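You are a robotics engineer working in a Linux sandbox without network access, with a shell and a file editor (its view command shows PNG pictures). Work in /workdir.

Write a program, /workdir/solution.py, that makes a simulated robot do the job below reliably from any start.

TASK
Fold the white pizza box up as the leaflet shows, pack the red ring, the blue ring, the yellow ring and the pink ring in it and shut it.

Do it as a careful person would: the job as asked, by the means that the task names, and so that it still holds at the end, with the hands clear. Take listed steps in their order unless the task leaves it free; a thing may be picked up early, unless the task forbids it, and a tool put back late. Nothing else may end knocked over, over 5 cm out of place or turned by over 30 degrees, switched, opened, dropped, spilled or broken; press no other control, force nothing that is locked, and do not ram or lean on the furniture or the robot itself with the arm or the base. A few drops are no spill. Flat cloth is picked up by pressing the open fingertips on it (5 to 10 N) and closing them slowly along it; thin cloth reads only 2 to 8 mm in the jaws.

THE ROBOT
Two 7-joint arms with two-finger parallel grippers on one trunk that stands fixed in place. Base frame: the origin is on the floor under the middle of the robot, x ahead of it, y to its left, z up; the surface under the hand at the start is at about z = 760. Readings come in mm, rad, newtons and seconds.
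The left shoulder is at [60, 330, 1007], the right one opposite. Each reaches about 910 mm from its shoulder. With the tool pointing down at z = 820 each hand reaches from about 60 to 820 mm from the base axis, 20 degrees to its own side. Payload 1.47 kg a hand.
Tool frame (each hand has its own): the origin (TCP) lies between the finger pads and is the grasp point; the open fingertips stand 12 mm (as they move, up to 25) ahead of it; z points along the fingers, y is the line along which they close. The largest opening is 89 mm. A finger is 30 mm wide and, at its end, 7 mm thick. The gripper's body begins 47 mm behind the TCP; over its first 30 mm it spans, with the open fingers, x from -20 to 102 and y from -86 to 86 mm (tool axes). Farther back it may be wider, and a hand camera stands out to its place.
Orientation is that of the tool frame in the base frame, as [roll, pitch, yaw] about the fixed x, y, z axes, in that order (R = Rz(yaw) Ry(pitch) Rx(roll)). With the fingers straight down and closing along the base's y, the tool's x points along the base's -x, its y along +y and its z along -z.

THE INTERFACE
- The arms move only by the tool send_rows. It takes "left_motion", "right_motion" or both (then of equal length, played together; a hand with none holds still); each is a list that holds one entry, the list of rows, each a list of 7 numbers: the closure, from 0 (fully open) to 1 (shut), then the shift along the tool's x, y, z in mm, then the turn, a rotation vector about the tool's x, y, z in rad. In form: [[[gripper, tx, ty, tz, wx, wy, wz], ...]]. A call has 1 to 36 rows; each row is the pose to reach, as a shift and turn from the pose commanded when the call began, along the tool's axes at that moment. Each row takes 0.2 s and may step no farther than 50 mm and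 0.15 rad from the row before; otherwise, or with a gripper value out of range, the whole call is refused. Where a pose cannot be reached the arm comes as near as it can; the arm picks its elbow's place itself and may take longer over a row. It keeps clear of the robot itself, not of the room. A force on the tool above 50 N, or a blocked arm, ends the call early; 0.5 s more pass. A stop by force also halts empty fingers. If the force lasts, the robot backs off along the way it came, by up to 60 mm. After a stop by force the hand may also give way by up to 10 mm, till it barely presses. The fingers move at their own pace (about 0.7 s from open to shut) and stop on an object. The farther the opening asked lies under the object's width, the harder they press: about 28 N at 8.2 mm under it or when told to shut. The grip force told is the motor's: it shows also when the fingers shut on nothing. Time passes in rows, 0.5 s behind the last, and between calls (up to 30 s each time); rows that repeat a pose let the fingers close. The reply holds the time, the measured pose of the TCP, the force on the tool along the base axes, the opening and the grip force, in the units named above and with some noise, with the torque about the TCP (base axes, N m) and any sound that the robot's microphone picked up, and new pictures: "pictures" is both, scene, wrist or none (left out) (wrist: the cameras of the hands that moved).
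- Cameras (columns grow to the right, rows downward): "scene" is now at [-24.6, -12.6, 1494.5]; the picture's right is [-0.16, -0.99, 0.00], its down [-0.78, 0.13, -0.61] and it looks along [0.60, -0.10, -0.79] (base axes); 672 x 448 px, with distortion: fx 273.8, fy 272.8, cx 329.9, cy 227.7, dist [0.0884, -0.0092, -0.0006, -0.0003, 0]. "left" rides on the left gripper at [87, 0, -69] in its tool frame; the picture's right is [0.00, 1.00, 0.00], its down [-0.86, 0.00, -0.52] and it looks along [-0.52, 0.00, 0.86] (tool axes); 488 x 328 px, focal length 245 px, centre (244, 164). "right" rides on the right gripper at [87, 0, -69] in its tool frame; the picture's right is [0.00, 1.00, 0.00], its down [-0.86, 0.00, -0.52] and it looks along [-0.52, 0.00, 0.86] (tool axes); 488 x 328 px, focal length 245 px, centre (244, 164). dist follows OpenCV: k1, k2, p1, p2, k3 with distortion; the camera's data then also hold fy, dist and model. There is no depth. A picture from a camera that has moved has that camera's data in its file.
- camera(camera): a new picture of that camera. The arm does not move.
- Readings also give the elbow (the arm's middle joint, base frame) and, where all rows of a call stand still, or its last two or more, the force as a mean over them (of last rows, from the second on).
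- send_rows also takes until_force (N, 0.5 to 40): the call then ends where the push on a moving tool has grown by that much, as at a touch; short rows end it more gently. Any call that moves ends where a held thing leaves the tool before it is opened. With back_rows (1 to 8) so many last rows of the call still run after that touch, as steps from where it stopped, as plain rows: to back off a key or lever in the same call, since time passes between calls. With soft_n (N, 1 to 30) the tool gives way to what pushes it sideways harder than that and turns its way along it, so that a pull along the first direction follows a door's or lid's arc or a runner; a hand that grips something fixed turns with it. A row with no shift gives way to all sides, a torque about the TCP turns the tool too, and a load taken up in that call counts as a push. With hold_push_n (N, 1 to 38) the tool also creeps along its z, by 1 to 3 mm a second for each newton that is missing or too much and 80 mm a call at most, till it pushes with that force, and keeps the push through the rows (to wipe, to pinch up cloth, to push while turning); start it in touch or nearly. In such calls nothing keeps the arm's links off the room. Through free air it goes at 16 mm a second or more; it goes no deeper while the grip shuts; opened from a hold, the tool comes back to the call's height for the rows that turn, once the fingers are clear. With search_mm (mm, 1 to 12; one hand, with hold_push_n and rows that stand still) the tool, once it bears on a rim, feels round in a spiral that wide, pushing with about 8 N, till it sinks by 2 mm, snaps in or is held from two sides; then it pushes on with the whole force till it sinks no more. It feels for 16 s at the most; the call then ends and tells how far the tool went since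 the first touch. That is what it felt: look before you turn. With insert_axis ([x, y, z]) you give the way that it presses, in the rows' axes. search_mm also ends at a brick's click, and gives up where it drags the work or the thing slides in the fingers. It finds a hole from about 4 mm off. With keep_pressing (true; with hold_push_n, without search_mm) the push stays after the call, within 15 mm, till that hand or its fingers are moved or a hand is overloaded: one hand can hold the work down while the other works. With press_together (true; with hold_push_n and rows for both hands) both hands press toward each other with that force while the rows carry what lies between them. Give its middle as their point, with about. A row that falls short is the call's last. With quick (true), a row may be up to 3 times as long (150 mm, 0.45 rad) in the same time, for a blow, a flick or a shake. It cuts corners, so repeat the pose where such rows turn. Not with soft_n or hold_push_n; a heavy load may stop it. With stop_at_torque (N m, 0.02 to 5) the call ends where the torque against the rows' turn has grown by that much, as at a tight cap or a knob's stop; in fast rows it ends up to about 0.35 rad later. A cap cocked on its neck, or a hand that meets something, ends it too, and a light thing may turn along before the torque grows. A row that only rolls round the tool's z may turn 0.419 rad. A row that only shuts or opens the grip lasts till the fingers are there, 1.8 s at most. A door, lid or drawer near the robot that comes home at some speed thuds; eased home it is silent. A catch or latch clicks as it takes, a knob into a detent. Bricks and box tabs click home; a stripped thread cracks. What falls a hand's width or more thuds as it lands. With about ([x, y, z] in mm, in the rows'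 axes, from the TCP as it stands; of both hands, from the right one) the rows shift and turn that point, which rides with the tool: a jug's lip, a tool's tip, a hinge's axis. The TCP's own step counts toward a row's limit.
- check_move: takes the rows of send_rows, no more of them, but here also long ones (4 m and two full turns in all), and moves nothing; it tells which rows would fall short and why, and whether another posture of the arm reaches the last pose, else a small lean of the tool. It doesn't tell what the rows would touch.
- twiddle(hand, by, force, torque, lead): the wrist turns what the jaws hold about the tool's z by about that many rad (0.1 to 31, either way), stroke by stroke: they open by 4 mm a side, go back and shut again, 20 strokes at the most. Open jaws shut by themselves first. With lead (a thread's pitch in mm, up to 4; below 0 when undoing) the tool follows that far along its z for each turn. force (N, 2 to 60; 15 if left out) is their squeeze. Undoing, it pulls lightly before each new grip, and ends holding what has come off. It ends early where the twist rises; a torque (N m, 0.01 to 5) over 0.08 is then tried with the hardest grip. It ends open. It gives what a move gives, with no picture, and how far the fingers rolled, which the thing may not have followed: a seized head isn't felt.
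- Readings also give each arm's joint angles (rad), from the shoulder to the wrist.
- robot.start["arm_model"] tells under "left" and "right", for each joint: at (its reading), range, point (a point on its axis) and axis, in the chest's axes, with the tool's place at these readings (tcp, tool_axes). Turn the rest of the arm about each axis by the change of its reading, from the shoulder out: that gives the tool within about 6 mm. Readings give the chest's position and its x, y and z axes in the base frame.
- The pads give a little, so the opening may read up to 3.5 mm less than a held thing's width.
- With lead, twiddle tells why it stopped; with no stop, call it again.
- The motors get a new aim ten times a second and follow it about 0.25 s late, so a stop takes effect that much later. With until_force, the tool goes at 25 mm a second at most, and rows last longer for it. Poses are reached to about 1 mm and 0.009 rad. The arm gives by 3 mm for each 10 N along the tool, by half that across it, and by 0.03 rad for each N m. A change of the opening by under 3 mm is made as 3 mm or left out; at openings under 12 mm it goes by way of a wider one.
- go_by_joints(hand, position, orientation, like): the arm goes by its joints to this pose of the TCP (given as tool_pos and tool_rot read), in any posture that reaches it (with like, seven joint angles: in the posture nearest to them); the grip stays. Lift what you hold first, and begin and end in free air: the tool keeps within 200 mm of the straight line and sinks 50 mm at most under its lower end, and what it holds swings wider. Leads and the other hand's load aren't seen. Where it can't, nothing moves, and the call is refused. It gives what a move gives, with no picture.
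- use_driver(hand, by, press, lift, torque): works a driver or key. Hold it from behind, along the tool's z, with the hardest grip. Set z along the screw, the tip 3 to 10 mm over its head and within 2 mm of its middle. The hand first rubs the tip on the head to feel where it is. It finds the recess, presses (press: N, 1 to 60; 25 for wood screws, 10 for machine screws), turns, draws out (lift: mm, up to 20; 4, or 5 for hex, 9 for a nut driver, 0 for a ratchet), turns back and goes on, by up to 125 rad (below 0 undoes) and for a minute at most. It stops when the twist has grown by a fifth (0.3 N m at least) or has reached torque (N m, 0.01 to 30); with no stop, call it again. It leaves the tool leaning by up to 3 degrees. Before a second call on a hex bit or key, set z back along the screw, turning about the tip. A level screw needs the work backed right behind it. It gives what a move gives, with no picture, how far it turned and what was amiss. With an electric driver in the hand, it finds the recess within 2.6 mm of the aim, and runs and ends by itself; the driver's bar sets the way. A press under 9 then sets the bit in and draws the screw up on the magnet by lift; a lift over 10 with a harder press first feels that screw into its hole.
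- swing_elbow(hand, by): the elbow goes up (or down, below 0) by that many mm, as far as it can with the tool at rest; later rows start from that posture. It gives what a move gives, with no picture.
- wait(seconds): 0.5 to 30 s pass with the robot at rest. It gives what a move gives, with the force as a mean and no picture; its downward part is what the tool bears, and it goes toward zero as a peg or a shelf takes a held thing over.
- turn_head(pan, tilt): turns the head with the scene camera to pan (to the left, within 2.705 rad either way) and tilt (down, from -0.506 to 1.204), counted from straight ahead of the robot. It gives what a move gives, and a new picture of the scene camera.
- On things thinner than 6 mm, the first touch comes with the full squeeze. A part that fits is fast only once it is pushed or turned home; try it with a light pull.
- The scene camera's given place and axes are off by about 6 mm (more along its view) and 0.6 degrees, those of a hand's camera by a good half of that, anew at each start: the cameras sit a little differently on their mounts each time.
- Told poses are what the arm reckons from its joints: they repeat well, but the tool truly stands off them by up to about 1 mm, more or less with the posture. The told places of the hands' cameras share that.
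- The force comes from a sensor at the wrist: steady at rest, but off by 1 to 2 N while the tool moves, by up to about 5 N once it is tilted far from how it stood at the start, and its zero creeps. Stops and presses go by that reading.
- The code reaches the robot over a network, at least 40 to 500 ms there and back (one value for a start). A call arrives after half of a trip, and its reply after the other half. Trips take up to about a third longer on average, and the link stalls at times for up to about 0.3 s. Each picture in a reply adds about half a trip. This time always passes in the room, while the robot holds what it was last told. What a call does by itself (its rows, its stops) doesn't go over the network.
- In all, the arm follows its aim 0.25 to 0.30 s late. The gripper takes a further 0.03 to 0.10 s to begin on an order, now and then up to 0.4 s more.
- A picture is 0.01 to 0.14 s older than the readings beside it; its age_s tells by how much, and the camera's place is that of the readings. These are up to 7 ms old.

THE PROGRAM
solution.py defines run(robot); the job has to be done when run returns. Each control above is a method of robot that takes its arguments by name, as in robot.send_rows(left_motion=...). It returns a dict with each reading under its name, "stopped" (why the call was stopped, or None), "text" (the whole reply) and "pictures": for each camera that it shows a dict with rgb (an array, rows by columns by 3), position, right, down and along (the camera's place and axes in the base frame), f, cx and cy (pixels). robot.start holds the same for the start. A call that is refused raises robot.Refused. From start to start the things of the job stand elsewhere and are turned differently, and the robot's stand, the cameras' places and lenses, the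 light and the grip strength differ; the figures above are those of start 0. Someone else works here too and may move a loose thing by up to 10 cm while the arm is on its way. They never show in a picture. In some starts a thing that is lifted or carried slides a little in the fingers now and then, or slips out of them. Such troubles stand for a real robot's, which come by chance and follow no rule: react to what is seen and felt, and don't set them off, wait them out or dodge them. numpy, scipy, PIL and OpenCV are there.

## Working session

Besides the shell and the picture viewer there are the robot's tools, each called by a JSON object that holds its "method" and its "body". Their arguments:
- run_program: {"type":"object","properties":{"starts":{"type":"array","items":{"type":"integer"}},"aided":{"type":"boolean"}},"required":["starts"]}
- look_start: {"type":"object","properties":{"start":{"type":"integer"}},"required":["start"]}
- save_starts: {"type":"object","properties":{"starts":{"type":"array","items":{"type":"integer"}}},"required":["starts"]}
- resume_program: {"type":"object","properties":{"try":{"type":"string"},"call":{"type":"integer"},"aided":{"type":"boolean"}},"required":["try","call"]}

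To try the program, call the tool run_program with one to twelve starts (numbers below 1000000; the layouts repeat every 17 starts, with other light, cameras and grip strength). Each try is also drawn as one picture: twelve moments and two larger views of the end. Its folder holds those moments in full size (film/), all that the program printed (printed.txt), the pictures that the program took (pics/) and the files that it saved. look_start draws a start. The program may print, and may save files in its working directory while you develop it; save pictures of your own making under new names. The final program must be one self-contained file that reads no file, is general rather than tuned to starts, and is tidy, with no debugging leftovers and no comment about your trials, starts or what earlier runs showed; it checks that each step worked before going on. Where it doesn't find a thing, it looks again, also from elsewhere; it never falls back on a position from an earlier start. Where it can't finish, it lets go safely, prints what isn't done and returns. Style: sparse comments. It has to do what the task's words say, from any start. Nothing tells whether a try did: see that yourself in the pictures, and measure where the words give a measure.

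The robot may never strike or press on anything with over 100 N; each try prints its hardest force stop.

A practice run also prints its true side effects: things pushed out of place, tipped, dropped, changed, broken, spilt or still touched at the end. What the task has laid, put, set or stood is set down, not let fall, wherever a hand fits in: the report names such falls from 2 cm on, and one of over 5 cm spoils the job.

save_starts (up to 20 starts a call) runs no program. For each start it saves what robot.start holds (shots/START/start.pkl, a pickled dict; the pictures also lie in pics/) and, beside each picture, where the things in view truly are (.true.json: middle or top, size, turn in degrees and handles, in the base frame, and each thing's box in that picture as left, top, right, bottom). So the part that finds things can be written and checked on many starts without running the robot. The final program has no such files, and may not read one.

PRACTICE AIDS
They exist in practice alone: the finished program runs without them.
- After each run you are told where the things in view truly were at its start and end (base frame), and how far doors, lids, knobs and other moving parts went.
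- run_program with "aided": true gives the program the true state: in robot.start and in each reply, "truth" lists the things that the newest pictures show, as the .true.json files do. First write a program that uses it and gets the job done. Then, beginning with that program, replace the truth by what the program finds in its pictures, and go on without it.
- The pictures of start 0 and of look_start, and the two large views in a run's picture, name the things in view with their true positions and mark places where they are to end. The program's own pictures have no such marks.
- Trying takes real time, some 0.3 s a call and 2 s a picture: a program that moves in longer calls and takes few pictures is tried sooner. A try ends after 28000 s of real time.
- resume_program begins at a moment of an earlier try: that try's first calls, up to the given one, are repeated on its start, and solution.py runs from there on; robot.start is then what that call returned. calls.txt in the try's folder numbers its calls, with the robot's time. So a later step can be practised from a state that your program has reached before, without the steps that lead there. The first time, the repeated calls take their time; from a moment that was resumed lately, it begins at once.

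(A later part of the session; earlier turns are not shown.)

{"method": "run_program", "body": {"starts": [1,24,26,29,21,22,28,30,31,32,33,19], "aided": true}}

```text
start 1: the program ran to its end; ended at 576 s after 265 calls; force stops 0; side effects: none; picture: runs/042_start1/film.png
truly, at the start (base frame, mm): white pizza box middle [599.0, 0.0, 761.0], turned 3.0 degrees; red ring middle [683.0, -318.0, 780.0], turned 140.0 degrees; white pizza box inside top [599.0, 2.0, 763.0], turned 3.0 degrees; blue ring middle [618.0, -263.0, 780.0], turned 140.0 degrees; yellow ring middle [628.0, -383.0, 780.0], turned 140.0 degrees; pink ring middle [563.0, -328.0, 780.0], turned 140.0 degrees; napkin ring board middle [623.0, -323.0, 766.0], turned 140.0 degrees; white pizza box left side middle [498.0, -5.0, 761.0], turned to 0.0 degrees (shut 90.0, open 0.0); white pizza box left back ear middle [493.0, 95.0, 761.0], turned to 0.0 degrees (shut 90.0, open 0.0); white pizza box left front ear middle [504.0, -108.0, 761.0], turned to -0.0 degrees (shut 90.0, open 0.0); white pizza box inner wall middle [607.0, -155.0, 761.0], turned to -0.0 degrees (shut 90.0, open 0.0); white pizza box back wall middle [594.0, 101.0, 761.0], turned to -0.0 degrees (shut 90.0, open 0.0); white pizza box front wall middle [604.0, -101.0, 761.0], turned to -0.0 degrees (shut 90.0, open 0.0); white pizza box wall top middle [605.0, -128.0, 761.0], turned to -0.0 degrees (shut 90.0, open 0.0); white pizza box left lid wing middle [498.0, 194.0, 761.0], turned to 0.0 degrees (shut 90.0, open 0.0); white pizza box lid middle [589.0, 196.0, 761.0], turned to -0.0 degrees (shut 90.0, open 0.0)
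truly, at the end (base frame, mm): white pizza box middle [527.0, -10.0, 761.0], turned 4.0 degrees; white pizza box inside top [527.0, -8.0, 763.0], turned 4.0 degrees; white pizza box lid middle [527.0, -2.0, 806.0], turned to 95.1 degrees (shut 90.0, open 0.0); white pizza box left lid wing middle [455.0, -10.0, 788.0], turned to 89.8 degrees (shut 90.0, open 0.0); white pizza box left side middle [451.0, -15.0, 786.0], turned to 89.7 degrees (shut 90.0, open 0.0); white pizza box wall top middle [533.0, -83.0, 809.0], turned to 91.8 degrees (shut 90.0, open 0.0); white pizza box left back ear middle [473.0, 60.0, 786.0], turned to 89.4 degrees (shut 90.0, open 0.0); white pizza box inner wall middle [532.0, -79.0, 786.0], turned to 87.3 degrees (shut 90.0, open 0.0); white pizza box lid flap middle [532.0, -75.0, 783.0], turned to 84.6 degrees (shut 90.0, open 0.0); white pizza box front wall middle [533.0, -86.0, 786.0], turned to 89.4 degrees (shut 90.0, open 0.0); white pizza box back wall middle [522.0, 68.0, 786.0], turned to 87.5 degrees (shut 90.0, open 0.0); white pizza box right lid wing middle [597.0, 0.0, 788.0], turned to 94.2 degrees (shut 90.0, open 0.0); white pizza box right back ear middle [572.0, 67.0, 786.0], turned to 89.4 degrees (shut 90.0, open 0.0); white pizza box right side middle [604.0, -4.0, 786.0], turned to 89.7 degrees (shut 90.0, open 0.0); napkin ring board middle [623.0, -323.0, 766.0], turned 140.0 degrees; mixing cup middle [832.0, 358.0, 795.0], turned -90.0 degrees
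truly, parts that move: white pizza box left side turns from 90 (shut) to 0 (open) degrees: 0 at the start, 0 to 144.8 on the way, 89.7 at the end; white pizza box left back ear turns from 90 (shut) to 0 (open) degrees: 0 at the start, -24 to 150.1 on the way, 89.4 at the end; white pizza box left front ear turns from 90 (shut) to 0 (open) degrees: -0 at the start, -24.1 to 150.4 on the way, 89.6 at the end; white pizza box inner wall turns from 90 (shut) to 0 (open) degrees: -0 at the start, -0 to 108.4 on the way, 87.3 at the end; white pizza box back wall turns from 90 (shut) to 0 (open) degrees: -0 at the start, -0.2 to 90.5 on the way, 87.5 at the end; white pizza box front wall turns from 90 (shut) to 0 (open) degrees: -0 at the start, -0 to 90.9 on the way, 89.4 at the end; white pizza box wall top turns from 90 (shut) to 0 (open) degrees: -0 at the start, -0 to 98.7 on the way, 91.8 at the end; white pizza box left lid wing turns from 90 (shut) to 0 (open) degrees: 0 at the start, 0 to 151.8 on the way, 89.8 at the end

start 24: the program ran to its end; ended at 645 s after 266 calls; force stops 0; side effects: none; picture: runs/042_start24/film.png
truly, at the start (base frame, mm): white pizza box middle [498.0, 96.0, 761.0], turned -5.0 degrees; red ring middle [368.0, -177.0, 780.0], turned -110.0 degrees; white pizza box inside top [499.0, 97.0, 763.0], turned -5.0 degrees; blue ring middle [338.0, -257.0, 780.0], turned -110.0 degrees; yellow ring middle [448.0, -206.0, 780.0], turned -110.0 degrees; pink ring middle [418.0, -286.0, 780.0], turned -110.0 degrees; white pizza box left side middle [398.0, 105.0, 761.0], turned to 0.0 degrees (shut 90.0, open 0.0); white pizza box front wall middle [489.0, -5.0, 761.0], turned to -0.0 degrees (shut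 90.0, open 0.0); white pizza box left front ear middle [389.0, 3.0, 761.0], turned to -0.0 degrees (shut 90.0, open 0.0); napkin ring board middle [393.0, -232.0, 766.0], turned -110.0 degrees; white pizza box wall top middle [487.0, -32.0, 761.0], turned to -0.0 degrees (shut 90.0, open 0.0); white pizza box inner wall middle [484.0, -59.0, 761.0], turned to -0.0 degrees (shut 90.0, open 0.0); white pizza box back wall middle [508.0, 196.0, 761.0], turned to -0.0 degrees (shut 90.0, open 0.0); white pizza box right side middle [599.0, 86.0, 761.0], turned to 0.0 degrees (shut 90.0, open 0.0); white pizza box left back ear middle [408.0, 204.0, 761.0], turned to 0.0 degrees (shut 90.0, open 0.0); white pizza box right front ear middle [589.0, -16.0, 761.0], turned to -0.0 degrees (shut 90.0, open 0.0)
truly, at the end (base frame, mm): white pizza box middle [496.0, 93.0, 761.0], turned -5.0 degrees; white pizza box inside top [496.0, 95.0, 763.0], turned -5.0 degrees; white pizza box lid middle [497.0, 100.0, 807.0], turned to 94.8 degrees (shut 90.0, open 0.0); white pizza box left lid wing middle [425.0, 104.0, 788.0], turned to 90.3 degrees (shut 90.0, open 0.0); white pizza box left side middle [420.0, 100.0, 786.0], turned to 89.6 degrees (shut 90.0, open 0.0); white pizza box wall top middle [489.0, 20.0, 810.0], turned to 87.3 degrees (shut 90.0, open 0.0); white pizza box left back ear middle [453.0, 170.0, 786.0], turned to 89.5 degrees (shut 90.0, open 0.0); white pizza box inner wall middle [490.0, 23.0, 786.0], turned to 91.8 degrees (shut 90.0, open 0.0); white pizza box lid flap middle [490.0, 28.0, 784.0], turned to 84.9 degrees (shut 90.0, open 0.0); white pizza box front wall middle [489.0, 16.0, 786.0], turned to 89.4 degrees (shut 90.0, open 0.0); white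 pizza box back wall middle [503.0, 170.0, 786.0], turned to 87.5 degrees (shut 90.0, open 0.0); white pizza box right lid wing middle [567.0, 91.0, 788.0], turned to 93.3 degrees (shut 90.0, open 0.0); white pizza box right back ear middle [552.0, 161.0, 786.0], turned to 89.5 degrees (shut 90.0, open 0.0); white pizza box right side middle [572.0, 86.0, 786.0], turned to 89.6 degrees (shut 90.0, open 0.0); mixing cup middle [732.0, 458.0, 795.0], turned -90.0 degrees; paint cup middle [720.0, 550.0, 790.0], turned -90.0 degrees
truly, parts that move: white pizza box left side turns from 90 (shut) to 0 (open) degrees: 0 at the start, 0 to 146 on the way, 89.6 at the end; white pizza box front wall turns from 90 (shut) to 0 (open) degrees: -0 at the start, -0 to 90.8 on the way, 89.4 at the end; white pizza box left front ear turns from 90 (shut) to 0 (open) degrees: -0 at the start, -27.6 to 149.5 on the way, 89.6 at the end; white pizza box wall top turns from 90 (shut) to 0 (open) degrees: -0 at the start, -0 to 98.7 on the way, 87.3 at the end; white pizza box inner wall turns from 90 (shut) to 0 (open) degrees: -0 at the start, -0 to 107.2 on the way, 91.8 at the end; white pizza box back wall turns from 90 (shut) to 0 (open) degrees: -0 at the start, -0.2 to 90.5 on the way, 87.5 at the end; white pizza box right side turns from 90 (shut) to 0 (open) degrees: 0 at the start, 0 to 143.6 on the way, 89.6 at the end; white pizza box left back ear turns from 90 (shut) to 0 (open) degrees: 0 at the start, -27.6 to 150.5 on the way, 89.5 at the end

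start 26: the program ran to its end; ended at 597 s after 294 calls; force stops 0; side effects: none; picture: runs/042_start26/film.png
truly, at the start (base frame, mm): white pizza box middle [598.0, 102.0, 761.0], turned -3.0 degrees; red ring middle [706.0, -229.0, 780.0], turned 133.0 degrees; white pizza box inside top [598.0, 104.0, 763.0], turned -3.0 degrees; blue ring middle [649.0, -167.0, 780.0], turned 133.0 degrees; yellow ring middle [644.0, -287.0, 780.0], turned 133.0 degrees; pink ring middle [586.0, -225.0, 780.0], turned 133.0 degrees; white pizza box left side middle [498.0, 107.0, 761.0], turned to 0.0 degrees (shut 90.0, open 0.0); white pizza box left back ear middle [503.0, 207.0, 761.0], turned to 0.0 degrees (shut 90.0, open 0.0); white pizza box left front ear middle [492.0, 5.0, 761.0], turned to -0.0 degrees (shut 90.0, open 0.0); white pizza box left lid wing middle [518.0, 306.0, 761.0], turned to 0.0 degrees (shut 90.0, open 0.0); white pizza box back wall middle [603.0, 203.0, 761.0], turned to -0.0 degrees (shut 90.0, open 0.0); white pizza box lid middle [608.0, 298.0, 761.0], turned to -0.0 degrees (shut 90.0, open 0.0); white pizza box front wall middle [593.0, 1.0, 761.0], turned to -0.0 degrees (shut 90.0, open 0.0); white pizza box wall top middle [591.0, -26.0, 761.0], turned to -0.0 degrees (shut 90.0, open 0.0); white pizza box inner wall middle [590.0, -53.0, 761.0], turned to -0.0 degrees (shut 90.0, open 0.0); white pizza box right side middle [699.0, 97.0, 761.0], turned to 0.0 degrees (shut 90.0, open 0.0)
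truly, at the end (base frame, mm): white pizza box middle [524.0, 101.0, 761.0], turned -4.0 degrees; white pizza box inside top [524.0, 103.0, 763.0], turned -4.0 degrees; white pizza box lid middle [524.0, 108.0, 806.0], turned to 95.1 degrees (shut 90.0, open 0.0); white pizza box left lid wing middle [452.0, 111.0, 788.0], turned to 89.9 degrees (shut 90.0, open 0.0); white pizza box left side middle [447.0, 106.0, 786.0], turned to 89.7 degrees (shut 90.0, open 0.0); white pizza box wall top middle [519.0, 28.0, 809.0], turned to 94.4 degrees (shut 90.0, open 0.0); white pizza box left back ear middle [479.0, 178.0, 786.0], turned to 89.4 degrees (shut 90.0, open 0.0); white pizza box inner wall middle [519.0, 32.0, 785.0], turned to 84.7 degrees (shut 90.0, open 0.0); white pizza box lid flap middle [520.0, 36.0, 783.0], turned to 84.5 degrees (shut 90.0, open 0.0); white pizza box front wall middle [519.0, 25.0, 786.0], turned to 89.4 degrees (shut 90.0, open 0.0); white pizza box back wall middle [529.0, 179.0, 786.0], turned to 87.5 degrees (shut 90.0, open 0.0); white pizza box right lid wing middle [596.0, 102.0, 788.0], turned to 90.9 degrees (shut 90.0, open 0.0); white pizza box right back ear middle [578.0, 171.0, 786.0], turned to 89.4 degrees (shut 90.0, open 0.0); white pizza box right side middle [600.0, 96.0, 786.0], turned to 89.7 degrees (shut 90.0, open 0.0); mixing cup middle [832.0, 458.0, 795.0], turned -90.0 degrees; paint cup middle [820.0, 550.0, 790.0], turned -90.0 degrees
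truly, parts that move: white pizza box left side turns from 90 (shut) to 0 (open) degrees: 0 at the start, 0 to 146 on the way, 89.7 at the end; white pizza box left back ear turns from 90 (shut) to 0 (open) degrees: 0 at the start, -27.3 to 146.9 on the way, 89.4 at the end; white pizza box left front ear turns from 90 (shut) to 0 (open) degrees: -0 at the start, -27.4 to 149.4 on the way, 89.6 at the end; white pizza box left lid wing turns from 90 (shut) to 0 (open) degrees: 0 at the start, 0 to 151.9 on the way, 89.9 at the end; white pizza box back wall turns from 90 (shut) to 0 (open) degrees: -0 at the start, -0.2 to 90.5 on the way, 87.5 at the end; white pizza box lid turns from 90 (shut) to 0 (open) degrees: -0 at the start, -1.1 to 95.1 on the way, 95.1 at the end; white pizza box front wall turns from 90 (shut) to 0 (open) degrees: -0 at the start, -0 to 91.2 on the way, 89.4 at the end; white pizza box wall top turns from 90 (shut) to 0 (open) degrees: -0 at the start, -0 to 98.9 on the way, 94.4 at the end

start 29: the program ran to its end; ended at 633 s after 275 calls; force stops 0; side effects: none; picture: runs/042_start29/film.png
truly, at the start (base frame, mm): white pizza box middle [598.0, 96.0, 761.0], turned 3.0 degrees; red ring middle [528.0, -298.0, 780.0], turned 99.0 degrees; white pizza box inside top [598.0, 98.0, 763.0], turned 3.0 degrees; blue ring middle [516.0, -214.0, 780.0], turned 99.0 degrees; yellow ring middle [444.0, -311.0, 780.0], turned 99.0 degrees; pink ring middle [432.0, -227.0, 780.0], turned 99.0 degrees; napkin ring board middle [480.0, -263.0, 766.0], turned 99.0 degrees; white pizza box left side middle [497.0, 91.0, 761.0], turned to 0.0 degrees (shut 90.0, open 0.0); white pizza box left back ear middle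 [492.0, 191.0, 761.0], turned to 0.0 degrees (shut 90.0, open 0.0); white pizza box left front ear middle [503.0, -11.0, 761.0], turned to -0.0 degrees (shut 90.0, open 0.0); white pizza box back wall middle [592.0, 197.0, 761.0], turned to -0.0 degrees (shut 90.0, open 0.0); white pizza box front wall middle [603.0, -4.0, 761.0], turned to -0.0 degrees (shut 90.0, open 0.0); white pizza box wall top middle [605.0, -32.0, 761.0], turned to -0.0 degrees (shut 90.0, open 0.0); white pizza box inner wall middle [606.0, -59.0, 761.0], turned to -0.0 degrees (shut 90.0, open 0.0); white pizza box left lid wing middle [497.0, 290.0, 761.0], turned to 0.0 degrees (shut 90.0, open 0.0); white pizza box right side middle [698.0, 102.0, 761.0], turned to 0.0 degrees (shut 90.0, open 0.0)
truly, at the end (base frame, mm): white pizza box middle [527.0, 87.0, 761.0], turned 3.0 degrees; white pizza box inside top [527.0, 88.0, 763.0], turned 3.0 degrees; white pizza box lid middle [526.0, 94.0, 807.0], turned to 94.3 degrees (shut 90.0, open 0.0); white pizza box left lid wing middle [455.0, 87.0, 789.0], turned to 90.6 degrees (shut 90.0, open 0.0); white pizza box wall top middle [531.0, 13.0, 809.0], turned to 90.8 degrees (shut 90.0, open 0.0); white pizza box left side middle [450.0, 82.0, 786.0], turned to 89.5 degrees (shut 90.0, open 0.0); white pizza box left back ear middle [473.0, 157.0, 786.0], turned to 89.4 degrees (shut 90.0, open 0.0); white pizza box lid flap middle [530.0, 21.0, 786.0], turned to 85.4 degrees (shut 90.0, open 0.0); white pizza box inner wall middle [530.0, 17.0, 786.0], turned to 88.4 degrees (shut 90.0, open 0.0); white pizza box front wall middle [531.0, 10.0, 786.0], turned to 89.4 degrees (shut 90.0, open 0.0); white pizza box back wall middle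 [523.0, 164.0, 786.0], turned to 87.5 degrees (shut 90.0, open 0.0); white pizza box right lid wing middle [598.0, 95.0, 789.0], turned to 90.9 degrees (shut 90.0, open 0.0); white pizza box right back ear middle [572.0, 163.0, 786.0], turned to 89.4 degrees (shut 90.0, open 0.0); white pizza box right side middle [603.0, 91.0, 786.0], turned to 89.5 degrees (shut 90.0, open 0.0); napkin ring board middle [480.0, -263.0, 766.0], turned 99.0 degrees; mixing cup middle [832.0, 458.0, 795.0], turned -90.0 degrees
truly, parts that move: white pizza box left side turns from 90 (shut) to 0 (open) degrees: 0 at the start, 0 to 146.6 on the way, 89.5 at the end; white pizza box left back ear turns from 90 (shut) to 0 (open) degrees: 0 at the start, -27.9 to 148.4 on the way, 89.4 at the end; white pizza box left front ear turns from 90 (shut) to 0 (open) degrees: -0 at the start, -27.9 to 149 on the way, 89.6 at the end; white pizza box back wall turns from 90 (shut) to 0 (open) degrees: -0 at the start, -0.2 to 90.5 on the way, 87.5 at the end; white pizza box front wall turns from 90 (shut) to 0 (open) degrees: -0 at the start, -0 to 90.8 on the way, 89.4 at the end; white pizza box wall top turns from 90 (shut) to 0 (open) degrees: -0 at the start, -0 to 98.2 on the way, 90.8 at the end; white pizza box inner wall turns from 90 (shut) to 0 (open) degrees: -0 at the start, -0 to 107.5 on the way, 88.4 at the end; white pizza box left lid wing turns from 90 (shut) to 0 (open) degrees: 0 at the start, 0 to 154.7 on the way, 90.6 at the end

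start 21: the program ran to its end; ended at 557 s after 266 calls; force stops 0; side effects: none; picture: runs/042_start21/film.png
truly, at the start (base frame, mm): white pizza box middle [544.0, 25.0, 761.0], turned -3.0 degrees; red ring middle [469.0, -345.0, 780.0], turned 29.0 degrees; white pizza box inside top [544.0, 26.0, 763.0], turned -3.0 degrees; blue ring middle [543.0, -303.0, 780.0], turned 29.0 degrees; yellow ring middle [427.0, -271.0, 780.0], turned 29.0 degrees; pink ring middle [501.0, -229.0, 780.0], turned 29.0 degrees; white pizza box left side middle [444.0, 29.0, 761.0], turned to 0.0 degrees (shut 90.0, open 0.0); white pizza box left back ear middle [448.0, 129.0, 761.0], turned to 0.0 degrees (shut 90.0, open 0.0); white pizza box left front ear middle [439.0, -73.0, 761.0], turned to -0.0 degrees (shut 90.0, open 0.0); white pizza box back wall middle [549.0, 125.0, 761.0], turned to -0.0 degrees (shut 90.0, open 0.0); white pizza box front wall middle [540.0, -76.0, 761.0], turned to -0.0 degrees (shut 90.0, open 0.0); napkin ring board middle [485.0, -287.0, 766.0], turned 29.0 degrees; white pizza box wall top middle [538.0, -103.0, 761.0], turned to 0.0 degrees (shut 90.0, open 0.0); white pizza box left lid wing middle [463.0, 228.0, 761.0], turned to 0.0 degrees (shut 90.0, open 0.0); white pizza box right side middle [645.0, 20.0, 761.0], turned to 0.0 degrees (shut 90.0, open 0.0); white pizza box inner wall middle [537.0, -130.0, 761.0], turned to 0.0 degrees (shut 90.0, open 0.0)
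truly, at the end (base frame, mm): white pizza box middle [513.0, 20.0, 761.0], turned -4.0 degrees; white pizza box inside top [513.0, 22.0, 763.0], turned -4.0 degrees; white pizza box lid middle [513.0, 27.0, 806.0], turned to 95.1 degrees (shut 90.0, open 0.0); white pizza box left lid wing middle [441.0, 29.0, 788.0], turned to 89.5 degrees (shut 90.0, open 0.0); white pizza box left side middle [437.0, 25.0, 786.0], turned to 89.7 degrees (shut 90.0, open 0.0); white pizza box wall top middle [508.0, -54.0, 809.0], turned to 93.2 degrees (shut 90.0, open 0.0); white pizza box left back ear middle [468.0, 96.0, 786.0], turned to 89.4 degrees (shut 90.0, open 0.0); white pizza box inner wall middle [509.0, -50.0, 785.0], turned to 86.0 degrees (shut 90.0, open 0.0); white pizza box lid flap middle [509.0, -45.0, 783.0], turned to 84.6 degrees (shut 90.0, open 0.0); white pizza box front wall middle [508.0, -57.0, 786.0], turned to 89.4 degrees (shut 90.0, open 0.0); white pizza box back wall middle [518.0, 97.0, 786.0], turned to 87.5 degrees (shut 90.0, open 0.0); white pizza box right lid wing middle [584.0, 20.0, 788.0], turned to 92.5 degrees (shut 90.0, open 0.0); white pizza box right back ear middle [567.0, 90.0, 786.0], turned to 89.4 degrees (shut 90.0, open 0.0); white pizza box right side middle [590.0, 15.0, 786.0], turned to 89.7 degrees (shut 90.0, open 0.0); mixing cup middle [782.0, 458.0, 795.0], turned -90.0 degrees; napkin ring board middle [485.0, -287.0, 766.0], turned 29.0 degrees
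truly, parts that move: white pizza box left side turns from 90 (shut) to 0 (open) degrees: 0 at the start, 0 to 145.4 on the way, 89.7 at the end; white pizza box left back ear turns from 90 (shut) to 0 (open) degrees: 0 at the start, -25.7 to 149.7 on the way, 89.4 at the end; white pizza box left front ear turns from 90 (shut) to 0 (open) degrees: -0 at the start, -25.7 to 150.1 on the way, 89.6 at the end; white pizza box back wall turns from 90 (shut) to 0 (open) degrees: -0 at the start, -0.2 to 90.5 on the way, 87.5 at the end; white pizza box front wall turns from 90 (shut) to 0 (open) degrees: -0 at the start, -0 to 91.1 on the way, 89.4 at the end; white pizza box wall top turns from 90 (shut) to 0 (open) degrees: 0 at the start, 0 to 98.3 on the way, 93.2 at the end; white pizza box left lid wing turns from 90 (shut) to 0 (open) degrees: 0 at the start, 0 to 151.8 on the way, 89.5 at the end; white pizza box right side turns from 90 (shut) to 0 (open) degrees: 0 at the start, 0 to 141 on the way, 89.7 at the end

start 22: the program ran to its end; ended at 555 s after 259 calls; force stops 0; side effects: none; picture: runs/042_start22/film.png
truly, at the start (base frame, mm): white pizza box middle [495.0, 84.0, 761.0], turned -1.0 degrees; red ring middle [514.0, -273.0, 780.0], turned -1.0 degrees; white pizza box inside top [495.0, 85.0, 763.0], turned -1.0 degrees; blue ring middle [599.0, -275.0, 780.0], turned -1.0 degrees; yellow ring middle [516.0, -188.0, 780.0], turned -1.0 degrees; pink ring middle [601.0, -190.0, 780.0], turned -1.0 degrees; white pizza box left side middle [395.0, 86.0, 761.0], turned to 0.0 degrees (shut 90.0, open 0.0); white pizza box left back ear middle [397.0, 186.0, 761.0], turned to 0.0 degrees (shut 90.0, open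 0.0); white pizza box back wall middle [497.0, 185.0, 761.0], turned to -0.0 degrees (shut 90.0, open 0.0); white pizza box front wall middle [494.0, -17.0, 761.0], turned to -0.0 degrees (shut 90.0, open 0.0); white pizza box left front ear middle [393.0, -17.0, 761.0], turned to -0.0 degrees (shut 90.0, open 0.0); white pizza box right side middle [596.0, 82.0, 761.0], turned to 0.0 degrees (shut 90.0, open 0.0); white pizza box right back ear middle [598.0, 182.0, 761.0], turned to 0.0 degrees (shut 90.0, open 0.0); white pizza box lid middle [499.0, 280.0, 761.0], turned to -0.0 degrees (shut 90.0, open 0.0); white pizza box left lid wing middle [409.0, 285.0, 761.0], turned to 0.0 degrees (shut 90.0, open 0.0); white pizza box wall top middle [493.0, -44.0, 761.0], turned to -0.0 degrees (shut 90.0, open 0.0)
truly, at the end (base frame, mm): white pizza box middle [494.0, 79.0, 761.0], turned -1.0 degrees; white pizza box inside top [494.0, 81.0, 763.0], turned -1.0 degrees; white pizza box lid middle [494.0, 86.0, 806.0], turned to 95.0 degrees (shut 90.0, open 0.0); white pizza box left lid wing middle [422.0, 85.0, 788.0], turned to 89.9 degrees (shut 90.0, open 0.0); white pizza box left side middle [417.0, 80.0, 786.0], turned to 89.7 degrees (shut 90.0, open 0.0); white pizza box wall top middle [493.0, 6.0, 809.0], turned to 92.5 degrees (shut 90.0, open 0.0); white pizza box left back ear middle [445.0, 153.0, 786.0], turned to 89.4 degrees (shut 90.0, open 0.0); white pizza box inner wall middle [493.0, 10.0, 785.0], turned to 86.7 degrees (shut 90.0, open 0.0); white pizza box lid flap middle [493.0, 14.0, 784.0], turned to 84.6 degrees (shut 90.0, open 0.0); white pizza box front wall middle [493.0, 2.0, 786.0], turned to 89.4 degrees (shut 90.0, open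 0.0); white pizza box back wall middle [495.0, 157.0, 786.0], turned to 87.5 degrees (shut 90.0, open 0.0); white pizza box right lid wing middle [565.0, 83.0, 788.0], turned to 91.7 degrees (shut 90.0, open 0.0); white pizza box right back ear middle [544.0, 152.0, 786.0], turned to 89.4 degrees (shut 90.0, open 0.0); white pizza box right side middle [571.0, 78.0, 786.0], turned to 89.7 degrees (shut 90.0, open 0.0); mixing cup middle [732.0, 458.0, 795.0], turned -90.0 degrees; paint cup middle [720.0, 550.0, 790.0], turned -90.0 degrees
truly, parts that move: white pizza box left side turns from 90 (shut) to 0 (open) degrees: 0 at the start, 0 to 146.6 on the way, 89.7 at the end; white pizza box left back ear turns from 90 (shut) to 0 (open) degrees: 0 at the start, -27.9 to 147.3 on the way, 89.4 at the end; white pizza box back wall turns from 90 (shut) to 0 (open) degrees: -0 at the start, -0.2 to 90.5 on the way, 87.5 at the end; white pizza box front wall turns from 90 (shut) to 0 (open) degrees: -0 at the start, -0 to 90.7 on the way, 89.4 at the end; white pizza box left front ear turns from 90 (shut) to 0 (open) degrees: -0 at the start, -27.9 to 149 on the way, 89.6 at the end; white pizza box right side turns from 90 (shut) to 0 (open) degrees: 0 at the start, 0 to 141.2 on the way, 89.7 at the end; white pizza box right back ear turns from 90 (shut) to 0 (open) degrees: 0 at the start, -13.8 to 149.6 on the way, 89.4 at the end; white pizza box lid turns from 90 (shut) to 0 (open) degrees: -0 at the start, -0.9 to 95 on the way, 95 at the end

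start 28: the program ran to its end; ended at 625 s after 265 calls; force stops 0; side effects: none; picture: runs/042_start28/film.png
truly, at the start (base frame, mm): white pizza box middle [600.0, 30.0, 761.0], turned -5.0 degrees; red ring middle [638.0, -305.0, 780.0], turned 125.0 degrees; white pizza box inside top [600.0, 32.0, 763.0], turned -5.0 degrees; blue ring middle [589.0, -235.0, 780.0], turned 125.0 degrees; yellow ring middle [568.0, -354.0, 780.0], turned 125.0 degrees; pink ring middle [520.0, -284.0, 780.0], turned 125.0 degrees; napkin ring board middle [579.0, -295.0, 766.0], turned 125.0 degrees; white pizza box left side middle [499.0, 38.0, 761.0], turned to 0.0 degrees (shut 90.0, open 0.0); white pizza box left back ear middle [508.0, 138.0, 761.0], turned to 0.0 degrees (shut 90.0, open 0.0); white pizza box left front ear middle [491.0, -64.0, 761.0], turned to -0.0 degrees (shut 90.0, open 0.0); drying box plug middle [820.0, -548.0, 920.0], turned -180.0 degrees; white pizza box left lid wing middle [526.0, 236.0, 761.0], turned to 0.0 degrees (shut 90.0, open 0.0); white pizza box back wall middle [608.0, 130.0, 761.0], turned to -0.0 degrees (shut 90.0, open 0.0); white pizza box front wall middle [591.0, -71.0, 761.0], turned to -0.0 degrees (shut 90.0, open 0.0); white pizza box wall top middle [589.0, -98.0, 761.0], turned to -0.0 degrees (shut 90.0, open 0.0); white pizza box inner wall middle [587.0, -125.0, 761.0], turned to -0.0 degrees (shut 90.0, open 0.0)
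truly, at the end (base frame, mm): white pizza box middle [526.0, 29.0, 761.0], turned -4.0 degrees; white pizza box inside top [527.0, 31.0, 763.0], turned -4.0 degrees; white pizza box lid middle [527.0, 36.0, 806.0], turned to 95.0 degrees (shut 90.0, open 0.0); white pizza box left lid wing middle [455.0, 39.0, 788.0], turned to 90.1 degrees (shut 90.0, open 0.0); white pizza box left side middle [450.0, 34.0, 786.0], turned to 89.7 degrees (shut 90.0, open 0.0); white pizza box wall top middle [521.0, -44.0, 809.0], turned to 92.5 degrees (shut 90.0, open 0.0); white pizza box left back ear middle [482.0, 106.0, 786.0], turned to 89.4 degrees (shut 90.0, open 0.0); white pizza box inner wall middle [521.0, -41.0, 785.0], turned to 86.6 degrees (shut 90.0, open 0.0); white pizza box lid flap middle [522.0, -36.0, 784.0], turned to 84.6 degrees (shut 90.0, open 0.0); white pizza box front wall middle [521.0, -48.0, 786.0], turned to 89.4 degrees (shut 90.0, open 0.0); white pizza box back wall middle [532.0, 106.0, 786.0], turned to 87.5 degrees (shut 90.0, open 0.0); white pizza box right lid wing middle [598.0, 29.0, 788.0], turned to 92.5 degrees (shut 90.0, open 0.0); white pizza box right back ear middle [581.0, 99.0, 786.0], turned to 89.4 degrees (shut 90.0, open 0.0); white pizza box right side middle [603.0, 23.0, 786.0], turned to 89.7 degrees (shut 90.0, open 0.0); mixing cup middle [832.0, 408.0, 795.0], turned -90.0 degrees; paint cup middle [820.0, 500.0, 790.0], turned -90.0 degrees
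truly, parts that move: white pizza box left side turns from 90 (shut) to 0 (open) degrees: 0 at the start, 0 to 145.6 on the way, 89.7 at the end; white pizza box left back ear turns from 90 (shut) to 0 (open) degrees: 0 at the start, -26.3 to 149.6 on the way, 89.4 at the end; white pizza box left front ear turns from 90 (shut) to 0 (open) degrees: -0 at the start, -26.3 to 150 on the way, 89.6 at the end; white pizza box left lid wing turns from 90 (shut) to 0 (open) degrees: 0 at the start, 0 to 153.2 on the way, 90.1 at the end; white pizza box back wall turns from 90 (shut) to 0 (open) degrees: -0 at the start, -0.2 to 90.5 on the way, 87.5 at the end; white pizza box front wall turns from 90 (shut) to 0 (open) degrees: -0 at the start, -0 to 90.9 on the way, 89.4 at the end; white pizza box wall top turns from 90 (shut) to 0 (open) degrees: -0 at the start, -0 to 98.2 on the way, 92.5 at the end; white pizza box inner wall turns from 90 (shut) to 0 (open) degrees: -0 at the start, -0 to 106.4 on the way, 86.6 at the end

start 30: the program ran to its end; ended at 578 s after 280 calls; force stops 0; side effects: none; picture: runs/042_start30/film.png
truly, at the start (base frame, mm): white pizza box middle [600.0, 99.0, 761.0], turned 2.0 degrees; red ring middle [506.0, -163.0, 780.0], turned -133.0 degrees; white pizza box inside top [599.0, 100.0, 763.0], turned 2.0 degrees; blue ring middle [448.0, -225.0, 780.0], turned -133.0 degrees; yellow ring middle [568.0, -221.0, 780.0], turned -133.0 degrees; pink ring middle [510.0, -283.0, 780.0], turned -133.0 degrees; napkin ring board middle [508.0, -223.0, 766.0], turned -133.0 degrees; white pizza box left front ear middle [504.0, -8.0, 761.0], turned to -0.0 degrees (shut 90.0, open 0.0); white pizza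 box left side middle [499.0, 94.0, 761.0], turned to 0.0 degrees (shut 90.0, open 0.0); white pizza box left back ear middle [495.0, 194.0, 761.0], turned to 0.0 degrees (shut 90.0, open 0.0); white pizza box front wall middle [604.0, -2.0, 761.0], turned to -0.0 degrees (shut 90.0, open 0.0); white pizza box wall top middle [605.0, -29.0, 761.0], turned to -0.0 degrees (shut 90.0, open 0.0); white pizza box inner wall middle [606.0, -56.0, 761.0], turned to -0.0 degrees (shut 90.0, open 0.0); white pizza box back wall middle [595.0, 199.0, 761.0], turned to -0.0 degrees (shut 90.0, open 0.0); white pizza box left lid wing middle [501.0, 294.0, 761.0], turned to 0.0 degrees (shut 90.0, open 0.0); white pizza box right front ear middle [704.0, 1.0, 761.0], turned to -0.0 degrees (shut 90.0, open 0.0)
truly, at the end (base frame, mm): white pizza box middle [526.0, 92.0, 761.0], turned 3.0 degrees; white pizza box inside top [526.0, 94.0, 763.0], turned 3.0 degrees; white pizza box lid middle [525.0, 99.0, 807.0], turned to 94.7 degrees (shut 90.0, open 0.0); white pizza box left lid wing middle [453.0, 94.0, 788.0], turned to 89.5 degrees (shut 90.0, open 0.0); white pizza box left side middle [449.0, 89.0, 786.0], turned to 89.6 degrees (shut 90.0, open 0.0); white pizza box wall top middle [529.0, 19.0, 810.0], turned to 88.2 degrees (shut 90.0, open 0.0); white pizza box left back ear middle [473.0, 163.0, 786.0], turned to 89.5 degrees (shut 90.0, open 0.0); white pizza box inner wall middle [529.0, 22.0, 786.0], turned to 90.9 degrees (shut 90.0, open 0.0); white pizza box lid flap middle [529.0, 27.0, 784.0], turned to 85.0 degrees (shut 90.0, open 0.0); white pizza box front wall middle [529.0, 15.0, 786.0], turned to 89.4 degrees (shut 90.0, open 0.0); white pizza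 box back wall middle [522.0, 170.0, 786.0], turned to 87.5 degrees (shut 90.0, open 0.0); white pizza box right lid wing middle [597.0, 100.0, 788.0], turned to 92.8 degrees (shut 90.0, open 0.0); white pizza box right back ear middle [572.0, 168.0, 786.0], turned to 89.5 degrees (shut 90.0, open 0.0); white pizza box right side middle [602.0, 96.0, 786.0], turned to 89.6 degrees (shut 90.0, open 0.0); napkin ring board middle [508.0, -223.0, 766.0], turned -133.0 degrees; mixing cup middle [832.0, 458.0, 795.0], turned -90.0 degrees
truly, parts that move: white pizza box left front ear turns from 90 (shut) to 0 (open) degrees: -0 at the start, -24.4 to 150.3 on the way, 89.6 at the end; white pizza box left side turns from 90 (shut) to 0 (open) degrees: 0 at the start, 0 to 144.9 on the way, 89.6 at the end; white pizza box left back ear turns from 90 (shut) to 0 (open) degrees: 0 at the start, -24.4 to 151.3 on the way, 89.5 at the end; white pizza box front wall turns from 90 (shut) to 0 (open) degrees: -0 at the start, -0 to 91 on the way, 89.4 at the end; white pizza box wall top turns from 90 (shut) to 0 (open) degrees: -0 at the start, -0 to 98.2 on the way, 88.2 at the end; white pizza box inner wall turns from 90 (shut) to 0 (open) degrees: -0 at the start, -0 to 108.2 on the way, 90.9 at the end; white pizza box back wall turns from 90 (shut) to 0 (open) degrees: -0 at the start, -0.2 to 90.5 on the way, 87.5 at the end; white pizza box left lid wing turns from 90 (shut) to 0 (open) degrees: 0 at the start, 0 to 151.1 on the way, 89.5 at the end

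start 31: the program ran to its end; ended at 606 s after 269 calls; force stops 0; side effects: none; picture: runs/042_start31/film.png
truly, at the start (base frame, mm): white pizza box middle [590.0, 56.0, 761.0], turned 0.0 degrees; red ring middle [520.0, -234.0, 780.0], turned -145.0 degrees; white pizza box inside top [590.0, 58.0, 763.0], turned 0.0 degrees; blue ring middle [450.0, -283.0, 780.0], turned -145.0 degrees; yellow ring middle [569.0, -303.0, 780.0], turned -145.0 degrees; pink ring middle [500.0, -352.0, 780.0], turned -145.0 degrees; white pizza box left side middle [489.0, 56.0, 761.0], turned to 0.0 degrees (shut 90.0, open 0.0); white pizza box left front ear middle [489.0, -46.0, 761.0], turned to -0.0 degrees (shut 90.0, open 0.0); white pizza box left back ear middle [490.0, 157.0, 761.0], turned to 0.0 degrees (shut 90.0, open 0.0); white pizza box front wall middle [590.0, -44.0, 761.0], turned to -0.0 degrees (shut 90.0, open 0.0); napkin ring board middle [510.0, -293.0, 766.0], turned -145.0 degrees; white pizza box wall top middle [590.0, -72.0, 761.0], turned to -0.0 degrees (shut 90.0, open 0.0); white pizza box inner wall middle [590.0, -99.0, 761.0], turned to -0.0 degrees (shut 90.0, open 0.0); white pizza box back wall middle [590.0, 157.0, 761.0], turned to -0.0 degrees (shut 90.0, open 0.0); white pizza box left lid wing middle [500.0, 256.0, 761.0], turned to 0.0 degrees (shut 90.0, open 0.0); white pizza box right side middle [691.0, 56.0, 761.0], turned to 0.0 degrees (shut 90.0, open 0.0)
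truly, at the end (base frame, mm): white pizza box middle [517.0, 49.0, 761.0], turned 0.0 degrees; white pizza box inside top [517.0, 51.0, 763.0], turned 0.0 degrees; white pizza box lid middle [517.0, 56.0, 806.0], turned to 95.0 degrees (shut 90.0, open 0.0); white pizza box left lid wing middle [445.0, 54.0, 788.0], turned to 90.1 degrees (shut 90.0, open 0.0); white pizza box left side middle [440.0, 49.0, 786.0], turned to 89.6 degrees (shut 90.0, open 0.0); white pizza box wall top middle [517.0, -24.0, 809.0], turned to 91.5 degrees (shut 90.0, open 0.0); white pizza box left back ear middle [467.0, 123.0, 786.0], turned to 89.5 degrees (shut 90.0, open 0.0); white pizza box inner wall middle [517.0, -20.0, 786.0], turned to 87.6 degrees (shut 90.0, open 0.0); white pizza box lid flap middle [517.0, -16.0, 784.0], turned to 84.7 degrees (shut 90.0, open 0.0); white pizza box front wall middle [517.0, -28.0, 786.0], turned to 89.4 degrees (shut 90.0, open 0.0); white pizza box back wall middle [517.0, 127.0, 786.0], turned to 87.5 degrees (shut 90.0, open 0.0); white pizza box right lid wing middle [588.0, 54.0, 788.0], turned to 92.8 degrees (shut 90.0, open 0.0); white pizza box right back ear middle [566.0, 123.0, 786.0], turned to 89.4 degrees (shut 90.0, open 0.0); white pizza box right side middle [594.0, 49.0, 786.0], turned to 89.6 degrees (shut 90.0, open 0.0); mixing cup middle [832.0, 408.0, 795.0], turned -90.0 degrees; napkin ring board middle [510.0, -293.0, 766.0], turned -145.0 degrees
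truly, parts that move: white pizza box left side turns from 90 (shut) to 0 (open) degrees: 0 at the start, 0 to 145.5 on the way, 89.6 at the end; white pizza box left front ear turns from 90 (shut) to 0 (open) degrees: -0 at the start, -26 to 148.3 on the way, 89.6 at the end; white pizza box left back ear turns from 90 (shut) to 0 (open) degrees: 0 at the start, -26 to 149.8 on the way, 89.5 at the end; white pizza box front wall turns from 90 (shut) to 0 (open) degrees: -0 at the start, -0 to 90.8 on the way, 89.4 at the end; white pizza box wall top turns from 90 (shut) to 0 (open) degrees: -0 at the start, -0 to 98.8 on the way, 91.5 at the end; white pizza box inner wall turns from 90 (shut) to 0 (open) degrees: -0 at the start, -0 to 106.4 on the way, 87.6 at the end; white pizza box back wall turns from 90 (shut) to 0 (open) degrees: -0 at the start, -0.2 to 90.5 on the way, 87.5 at the end; white pizza box left lid wing turns from 90 (shut) to 0 (open) degrees: 0 at the start, 0 to 152.1 on the way, 90.1 at the end

start 32: the program ran to its end; ended at 637 s after 263 calls; force stops 0; side effects: none; picture: runs/042_start32/film.png
truly, at the start (base frame, mm): white pizza box middle [540.0, 106.0, 761.0], turned 0.0 degrees; red ring middle [533.0, -147.0, 780.0], turned -109.0 degrees; white pizza box inside top [540.0, 108.0, 763.0], turned 0.0 degrees; blue ring middle [506.0, -228.0, 780.0], turned -109.0 degrees; yellow ring middle [614.0, -174.0, 780.0], turned -109.0 degrees; pink ring middle [587.0, -255.0, 780.0], turned -109.0 degrees; white pizza box left side middle [439.0, 106.0, 761.0], turned to 0.0 degrees (shut 90.0, open 0.0); white pizza box left front ear middle [439.0, 4.0, 761.0], turned to -0.0 degrees (shut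 90.0, open 0.0); white pizza box front wall middle [540.0, 5.0, 761.0], turned to -0.0 degrees (shut 90.0, open 0.0); white pizza box wall top middle [540.0, -22.0, 761.0], turned to -0.0 degrees (shut 90.0, open 0.0); white pizza box inner wall middle [540.0, -49.0, 761.0], turned to -0.0 degrees (shut 90.0, open 0.0); white pizza box left back ear middle [440.0, 206.0, 761.0], turned to 0.0 degrees (shut 90.0, open 0.0); white pizza box back wall middle [540.0, 207.0, 761.0], turned to -0.0 degrees (shut 90.0, open 0.0); white pizza box right side middle [641.0, 106.0, 761.0], turned to 0.0 degrees (shut 90.0, open 0.0); white pizza box right front ear middle [641.0, 4.0, 761.0], turned to -0.0 degrees (shut 90.0, open 0.0); white pizza box right back ear middle [641.0, 206.0, 761.0], turned to 0.0 degrees (shut 90.0, open 0.0)
truly, at the end (base frame, mm): white pizza box middle [511.0, 103.0, 761.0], turned -1.0 degrees; white pizza box inside top [511.0, 105.0, 763.0], turned -1.0 degrees; white pizza box lid middle [512.0, 110.0, 806.0], turned to 95.1 degrees (shut 90.0, open 0.0); white pizza box left lid wing middle [439.0, 109.0, 788.0], turned to 89.2 degrees (shut 90.0, open 0.0); white pizza box left side middle [435.0, 104.0, 786.0], turned to 89.7 degrees (shut 90.0, open 0.0); white pizza box wall top middle [510.0, 30.0, 810.0], turned to 85.1 degrees (shut 90.0, open 0.0); white pizza box left back ear middle [463.0, 177.0, 786.0], turned to 89.6 degrees (shut 90.0, open 0.0); white pizza box inner wall middle [510.0, 33.0, 786.0], turned to 94.0 degrees (shut 90.0, open 0.0); white pizza box lid flap middle [510.0, 38.0, 783.0], turned to 84.6 degrees (shut 90.0, open 0.0); white pizza box front wall middle [510.0, 26.0, 786.0], turned to 89.4 degrees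 (shut 90.0, open 0.0); white pizza box back wall middle [513.0, 181.0, 786.0], turned to 87.5 degrees (shut 90.0, open 0.0); white pizza box right lid wing middle [583.0, 107.0, 788.0], turned to 91.9 degrees (shut 90.0, open 0.0); white pizza box right back ear middle [562.0, 176.0, 786.0], turned to 89.6 degrees (shut 90.0, open 0.0); white pizza box right side middle [588.0, 102.0, 786.0], turned to 89.7 degrees (shut 90.0, open 0.0); mixing cup middle [782.0, 458.0, 795.0], turned -90.0 degrees; paint cup middle [770.0, 550.0, 790.0], turned -90.0 degrees
truly, parts that move: white pizza box left side turns from 90 (shut) to 0 (open) degrees: 0 at the start, 0 to 145.6 on the way, 89.7 at the end; white pizza box left front ear turns from 90 (shut) to 0 (open) degrees: -0 at the start, -26.3 to 150.9 on the way, 89.6 at the end; white pizza box front wall turns from 90 (shut) to 0 (open) degrees: -0 at the start, -0 to 90.9 on the way, 89.4 at the end; white pizza box wall top turns from 90 (shut) to 0 (open) degrees: -0 at the start, -0 to 98 on the way, 85.1 at the end; white pizza box inner wall turns from 90 (shut) to 0 (open) degrees: -0 at the start, -0 to 104.8 on the way, 94 at the end; white pizza box left back ear turns from 90 (shut) to 0 (open) degrees: 0 at the start, -26.2 to 150.5 on the way, 89.6 at the end; white pizza box back wall turns from 90 (shut) to 0 (open) degrees: -0 at the start, -0.2 to 90.5 on the way, 87.5 at the end; white pizza box right side turns from 90 (shut) to 0 (open) degrees: 0 at the start, -0.1 to 142.1 on the way, 89.7 at the end

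start 33: the program ran to its end; ended at 619 s after 272 calls; force stops 0; side effects: none; picture: runs/042_start33/film.png
truly, at the start (base frame, mm): white pizza box middle [540.0, 106.0, 761.0], turned 0.0 degrees; red ring middle [553.0, -198.0, 780.0], turned 153.0 degrees; white pizza box inside top [540.0, 108.0, 763.0], turned 0.0 degrees; blue ring middle [477.0, -160.0, 780.0], turned 153.0 degrees; yellow ring middle [514.0, -274.0, 780.0], turned 153.0 degrees; pink ring middle [439.0, -236.0, 780.0], turned 153.0 degrees; white pizza box left side middle [439.0, 106.0, 761.0], turned to 0.0 degrees (shut 90.0, open 0.0); white pizza box left front ear middle [439.0, 4.0, 761.0], turned to -0.0 degrees (shut 90.0, open 0.0); white pizza box left back ear middle [440.0, 207.0, 761.0], turned to 0.0 degrees (shut 90.0, open 0.0); white pizza box front wall middle [540.0, 6.0, 761.0], turned to -0.0 degrees (shut 90.0, open 0.0); white pizza box wall top middle [540.0, -22.0, 761.0], turned to -0.0 degrees (shut 90.0, open 0.0); white pizza box back wall middle [540.0, 207.0, 761.0], turned to -0.0 degrees (shut 90.0, open 0.0); white pizza box inner wall middle [540.0, -49.0, 761.0], turned to -0.0 degrees (shut 90.0, open 0.0); white pizza box right side middle [641.0, 106.0, 761.0], turned to 0.0 degrees (shut 90.0, open 0.0); white pizza box right front ear middle [641.0, 4.0, 761.0], turned to -0.0 degrees (shut 90.0, open 0.0); white pizza box left lid wing middle [450.0, 306.0, 761.0], turned to 0.0 degrees (shut 90.0, open 0.0)
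truly, at the end (base frame, mm): white pizza box middle [511.0, 104.0, 761.0], turned 1.0 degrees; white pizza box inside top [511.0, 106.0, 763.0], turned 1.0 degrees; white pizza box lid middle [511.0, 111.0, 806.0], turned to 95.1 degrees (shut 90.0, open 0.0); white pizza box left lid wing middle [438.0, 108.0, 788.0], turned to 88.9 degrees (shut 90.0, open 0.0); white pizza box left side middle [434.0, 103.0, 786.0], turned to 89.7 degrees (shut 90.0, open 0.0); white pizza box wall top middle [512.0, 31.0, 809.0], turned to 93.9 degrees (shut 90.0, open 0.0); white pizza box left back ear middle [461.0, 177.0, 786.0], turned to 89.4 degrees (shut 90.0, open 0.0); white pizza box inner wall middle [512.0, 35.0, 785.0], turned to 85.2 degrees (shut 90.0, open 0.0); white pizza box lid flap middle [512.0, 39.0, 783.0], turned to 84.5 degrees (shut 90.0, open 0.0); white pizza box front wall middle [512.0, 27.0, 786.0], turned to 89.4 degrees (shut 90.0, open 0.0); white pizza box back wall middle [510.0, 182.0, 786.0], turned to 87.5 degrees (shut 90.0, open 0.0); white pizza box right lid wing middle [582.0, 110.0, 788.0], turned to 91.1 degrees (shut 90.0, open 0.0); white pizza box right back ear middle [560.0, 178.0, 786.0], turned to 89.4 degrees (shut 90.0, open 0.0); white pizza box right side middle [588.0, 105.0, 786.0], turned to 89.7 degrees (shut 90.0, open 0.0); mixing cup middle [782.0, 458.0, 795.0], turned -90.0 degrees; paint cup middle [770.0, 550.0, 790.0], turned -90.0 degrees
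truly, parts that move: white pizza box left side turns from 90 (shut) to 0 (open) degrees: 0 at the start, 0 to 145.4 on the way, 89.7 at the end; white pizza box left front ear turns from 90 (shut) to 0 (open) degrees: -0 at the start, -25.8 to 150.9 on the way, 89.6 at the end; white pizza box left back ear turns from 90 (shut) to 0 (open) degrees: 0 at the start, -25.7 to 148.4 on the way, 89.4 at the end; white pizza box front wall turns from 90 (shut) to 0 (open) degrees: -0 at the start, -0 to 91.4 on the way, 89.4 at the end; white pizza box wall top turns from 90 (shut) to 0 (open) degrees: -0 at the start, -0 to 98.2 on the way, 93.9 at the end; white pizza box back wall turns from 90 (shut) to 0 (open) degrees: -0 at the start, -0.3 to 90.5 on the way, 87.5 at the end; white pizza box inner wall turns from 90 (shut) to 0 (open) degrees: -0 at the start, -0 to 107.8 on the way, 85.2 at the end; white pizza box right side turns from 90 (shut) to 0 (open) degrees: 0 at the start, -0.1 to 142.2 on the way, 89.7 at the end

start 19: the program ran to its end; ended at 586 s after 278 calls; force stops 0; side effects: none; picture: runs/042_start19/film.png
truly, at the start (base frame, mm): white pizza box middle [496.0, 101.0, 761.0], turned -4.0 degrees; red ring middle [596.0, -243.0, 780.0], turned 81.0 degrees; white pizza box inside top [496.0, 103.0, 763.0], turned -4.0 degrees; blue ring middle [610.0, -159.0, 780.0], turned 81.0 degrees; yellow ring middle [512.0, -229.0, 780.0], turned 81.0 degrees; pink ring middle [526.0, -145.0, 780.0], turned 81.0 degrees; white pizza box left side middle [395.0, 108.0, 761.0], turned to 0.0 degrees (shut 90.0, open 0.0); white pizza box left front ear middle [389.0, 5.0, 761.0], turned to -0.0 degrees (shut 90.0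, open 0.0); white pizza box front wall middle [489.0, 0.0, 761.0], turned to -0.0 degrees (shut 90.0, open 0.0); white pizza box left back ear middle [402.0, 208.0, 761.0], turned to 0.0 degrees (shut 90.0, open 0.0); white pizza box wall top middle [487.0, -27.0, 761.0], turned to -0.0 degrees (shut 90.0, open 0.0); white pizza box inner wall middle [485.0, -54.0, 761.0], turned to -0.0 degrees (shut 90.0, open 0.0); white pizza box back wall middle [502.0, 202.0, 761.0], turned to -0.0 degrees (shut 90.0, open 0.0); white pizza box right side middle [596.0, 94.0, 761.0], turned to 0.0 degrees (shut 90.0, open 0.0); white pizza box right front ear middle [589.0, -8.0, 761.0], turned to -0.0 degrees (shut 90.0, open 0.0); white pizza box left lid wing middle [419.0, 306.0, 761.0], turned to 0.0 degrees (shut 90.0, open 0.0)
truly, at the end (base frame, mm): white pizza box middle [493.0, 99.0, 761.0], turned -6.0 degrees; white pizza box inside top [493.0, 101.0, 763.0], turned -6.0 degrees; white pizza box lid middle [494.0, 106.0, 807.0], turned to 94.8 degrees (shut 90.0, open 0.0); white pizza box left lid wing middle [422.0, 111.0, 788.0], turned to 89.7 degrees (shut 90.0, open 0.0); white pizza box left side middle [417.0, 107.0, 786.0], turned to 89.6 degrees (shut 90.0, open 0.0); white pizza box wall top middle [485.0, 26.0, 810.0], turned to 88.1 degrees (shut 90.0, open 0.0); white pizza box left back ear middle [451.0, 177.0, 786.0], turned to 89.5 degrees (shut 90.0, open 0.0); white pizza box inner wall middle [486.0, 30.0, 786.0], turned to 91.1 degrees (shut 90.0, open 0.0); white pizza box lid flap middle [486.0, 34.0, 784.0], turned to 84.8 degrees (shut 90.0, open 0.0); white pizza box front wall middle [485.0, 23.0, 786.0], turned to 89.4 degrees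 (shut 90.0, open 0.0); white pizza box back wall middle [501.0, 177.0, 786.0], turned to 87.5 degrees (shut 90.0, open 0.0); white pizza box right lid wing middle [564.0, 97.0, 788.0], turned to 92.6 degrees (shut 90.0, open 0.0); white pizza box right back ear middle [550.0, 167.0, 786.0], turned to 89.5 degrees (shut 90.0, open 0.0); white pizza box right side middle [569.0, 92.0, 786.0], turned to 89.6 degrees (shut 90.0, open 0.0); mixing cup middle [732.0, 458.0, 795.0], turned -90.0 degrees; paint cup middle [720.0, 550.0, 790.0], turned -90.0 degrees
truly, parts that move: white pizza box left side turns from 90 (shut) to 0 (open) degrees: 0 at the start, 0 to 144 on the way, 89.6 at the end; white pizza box left front ear turns from 90 (shut) to 0 (open) degrees: -0 at the start, -22.1 to 151.3 on the way, 89.6 at the end; white pizza box front wall turns from 90 (shut) to 0 (open) degrees: -0 at the start, -0 to 90.9 on the way, 89.4 at the end; white pizza box left back ear turns from 90 (shut) to 0 (open) degrees: 0 at the start, -22 to 150.7 on the way, 89.5 at the end; white pizza box wall top turns from 90 (shut) to 0 (open) degrees: -0 at the start, -0 to 98.7 on the way, 88.1 at the end; white pizza box inner wall turns from 90 (shut) to 0 (open) degrees: -0 at the start, -0 to 106.9 on the way, 91.1 at the end; white pizza box back wall turns from 90 (shut) to 0 (open) degrees: -0 at the start, -0.2 to 90.5 on the way, 87.5 at the end; white pizza box right side turns from 90 (shut) to 0 (open) degrees: 0 at the start, 0 to 142.7 on the way, 89.6 at the end
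```

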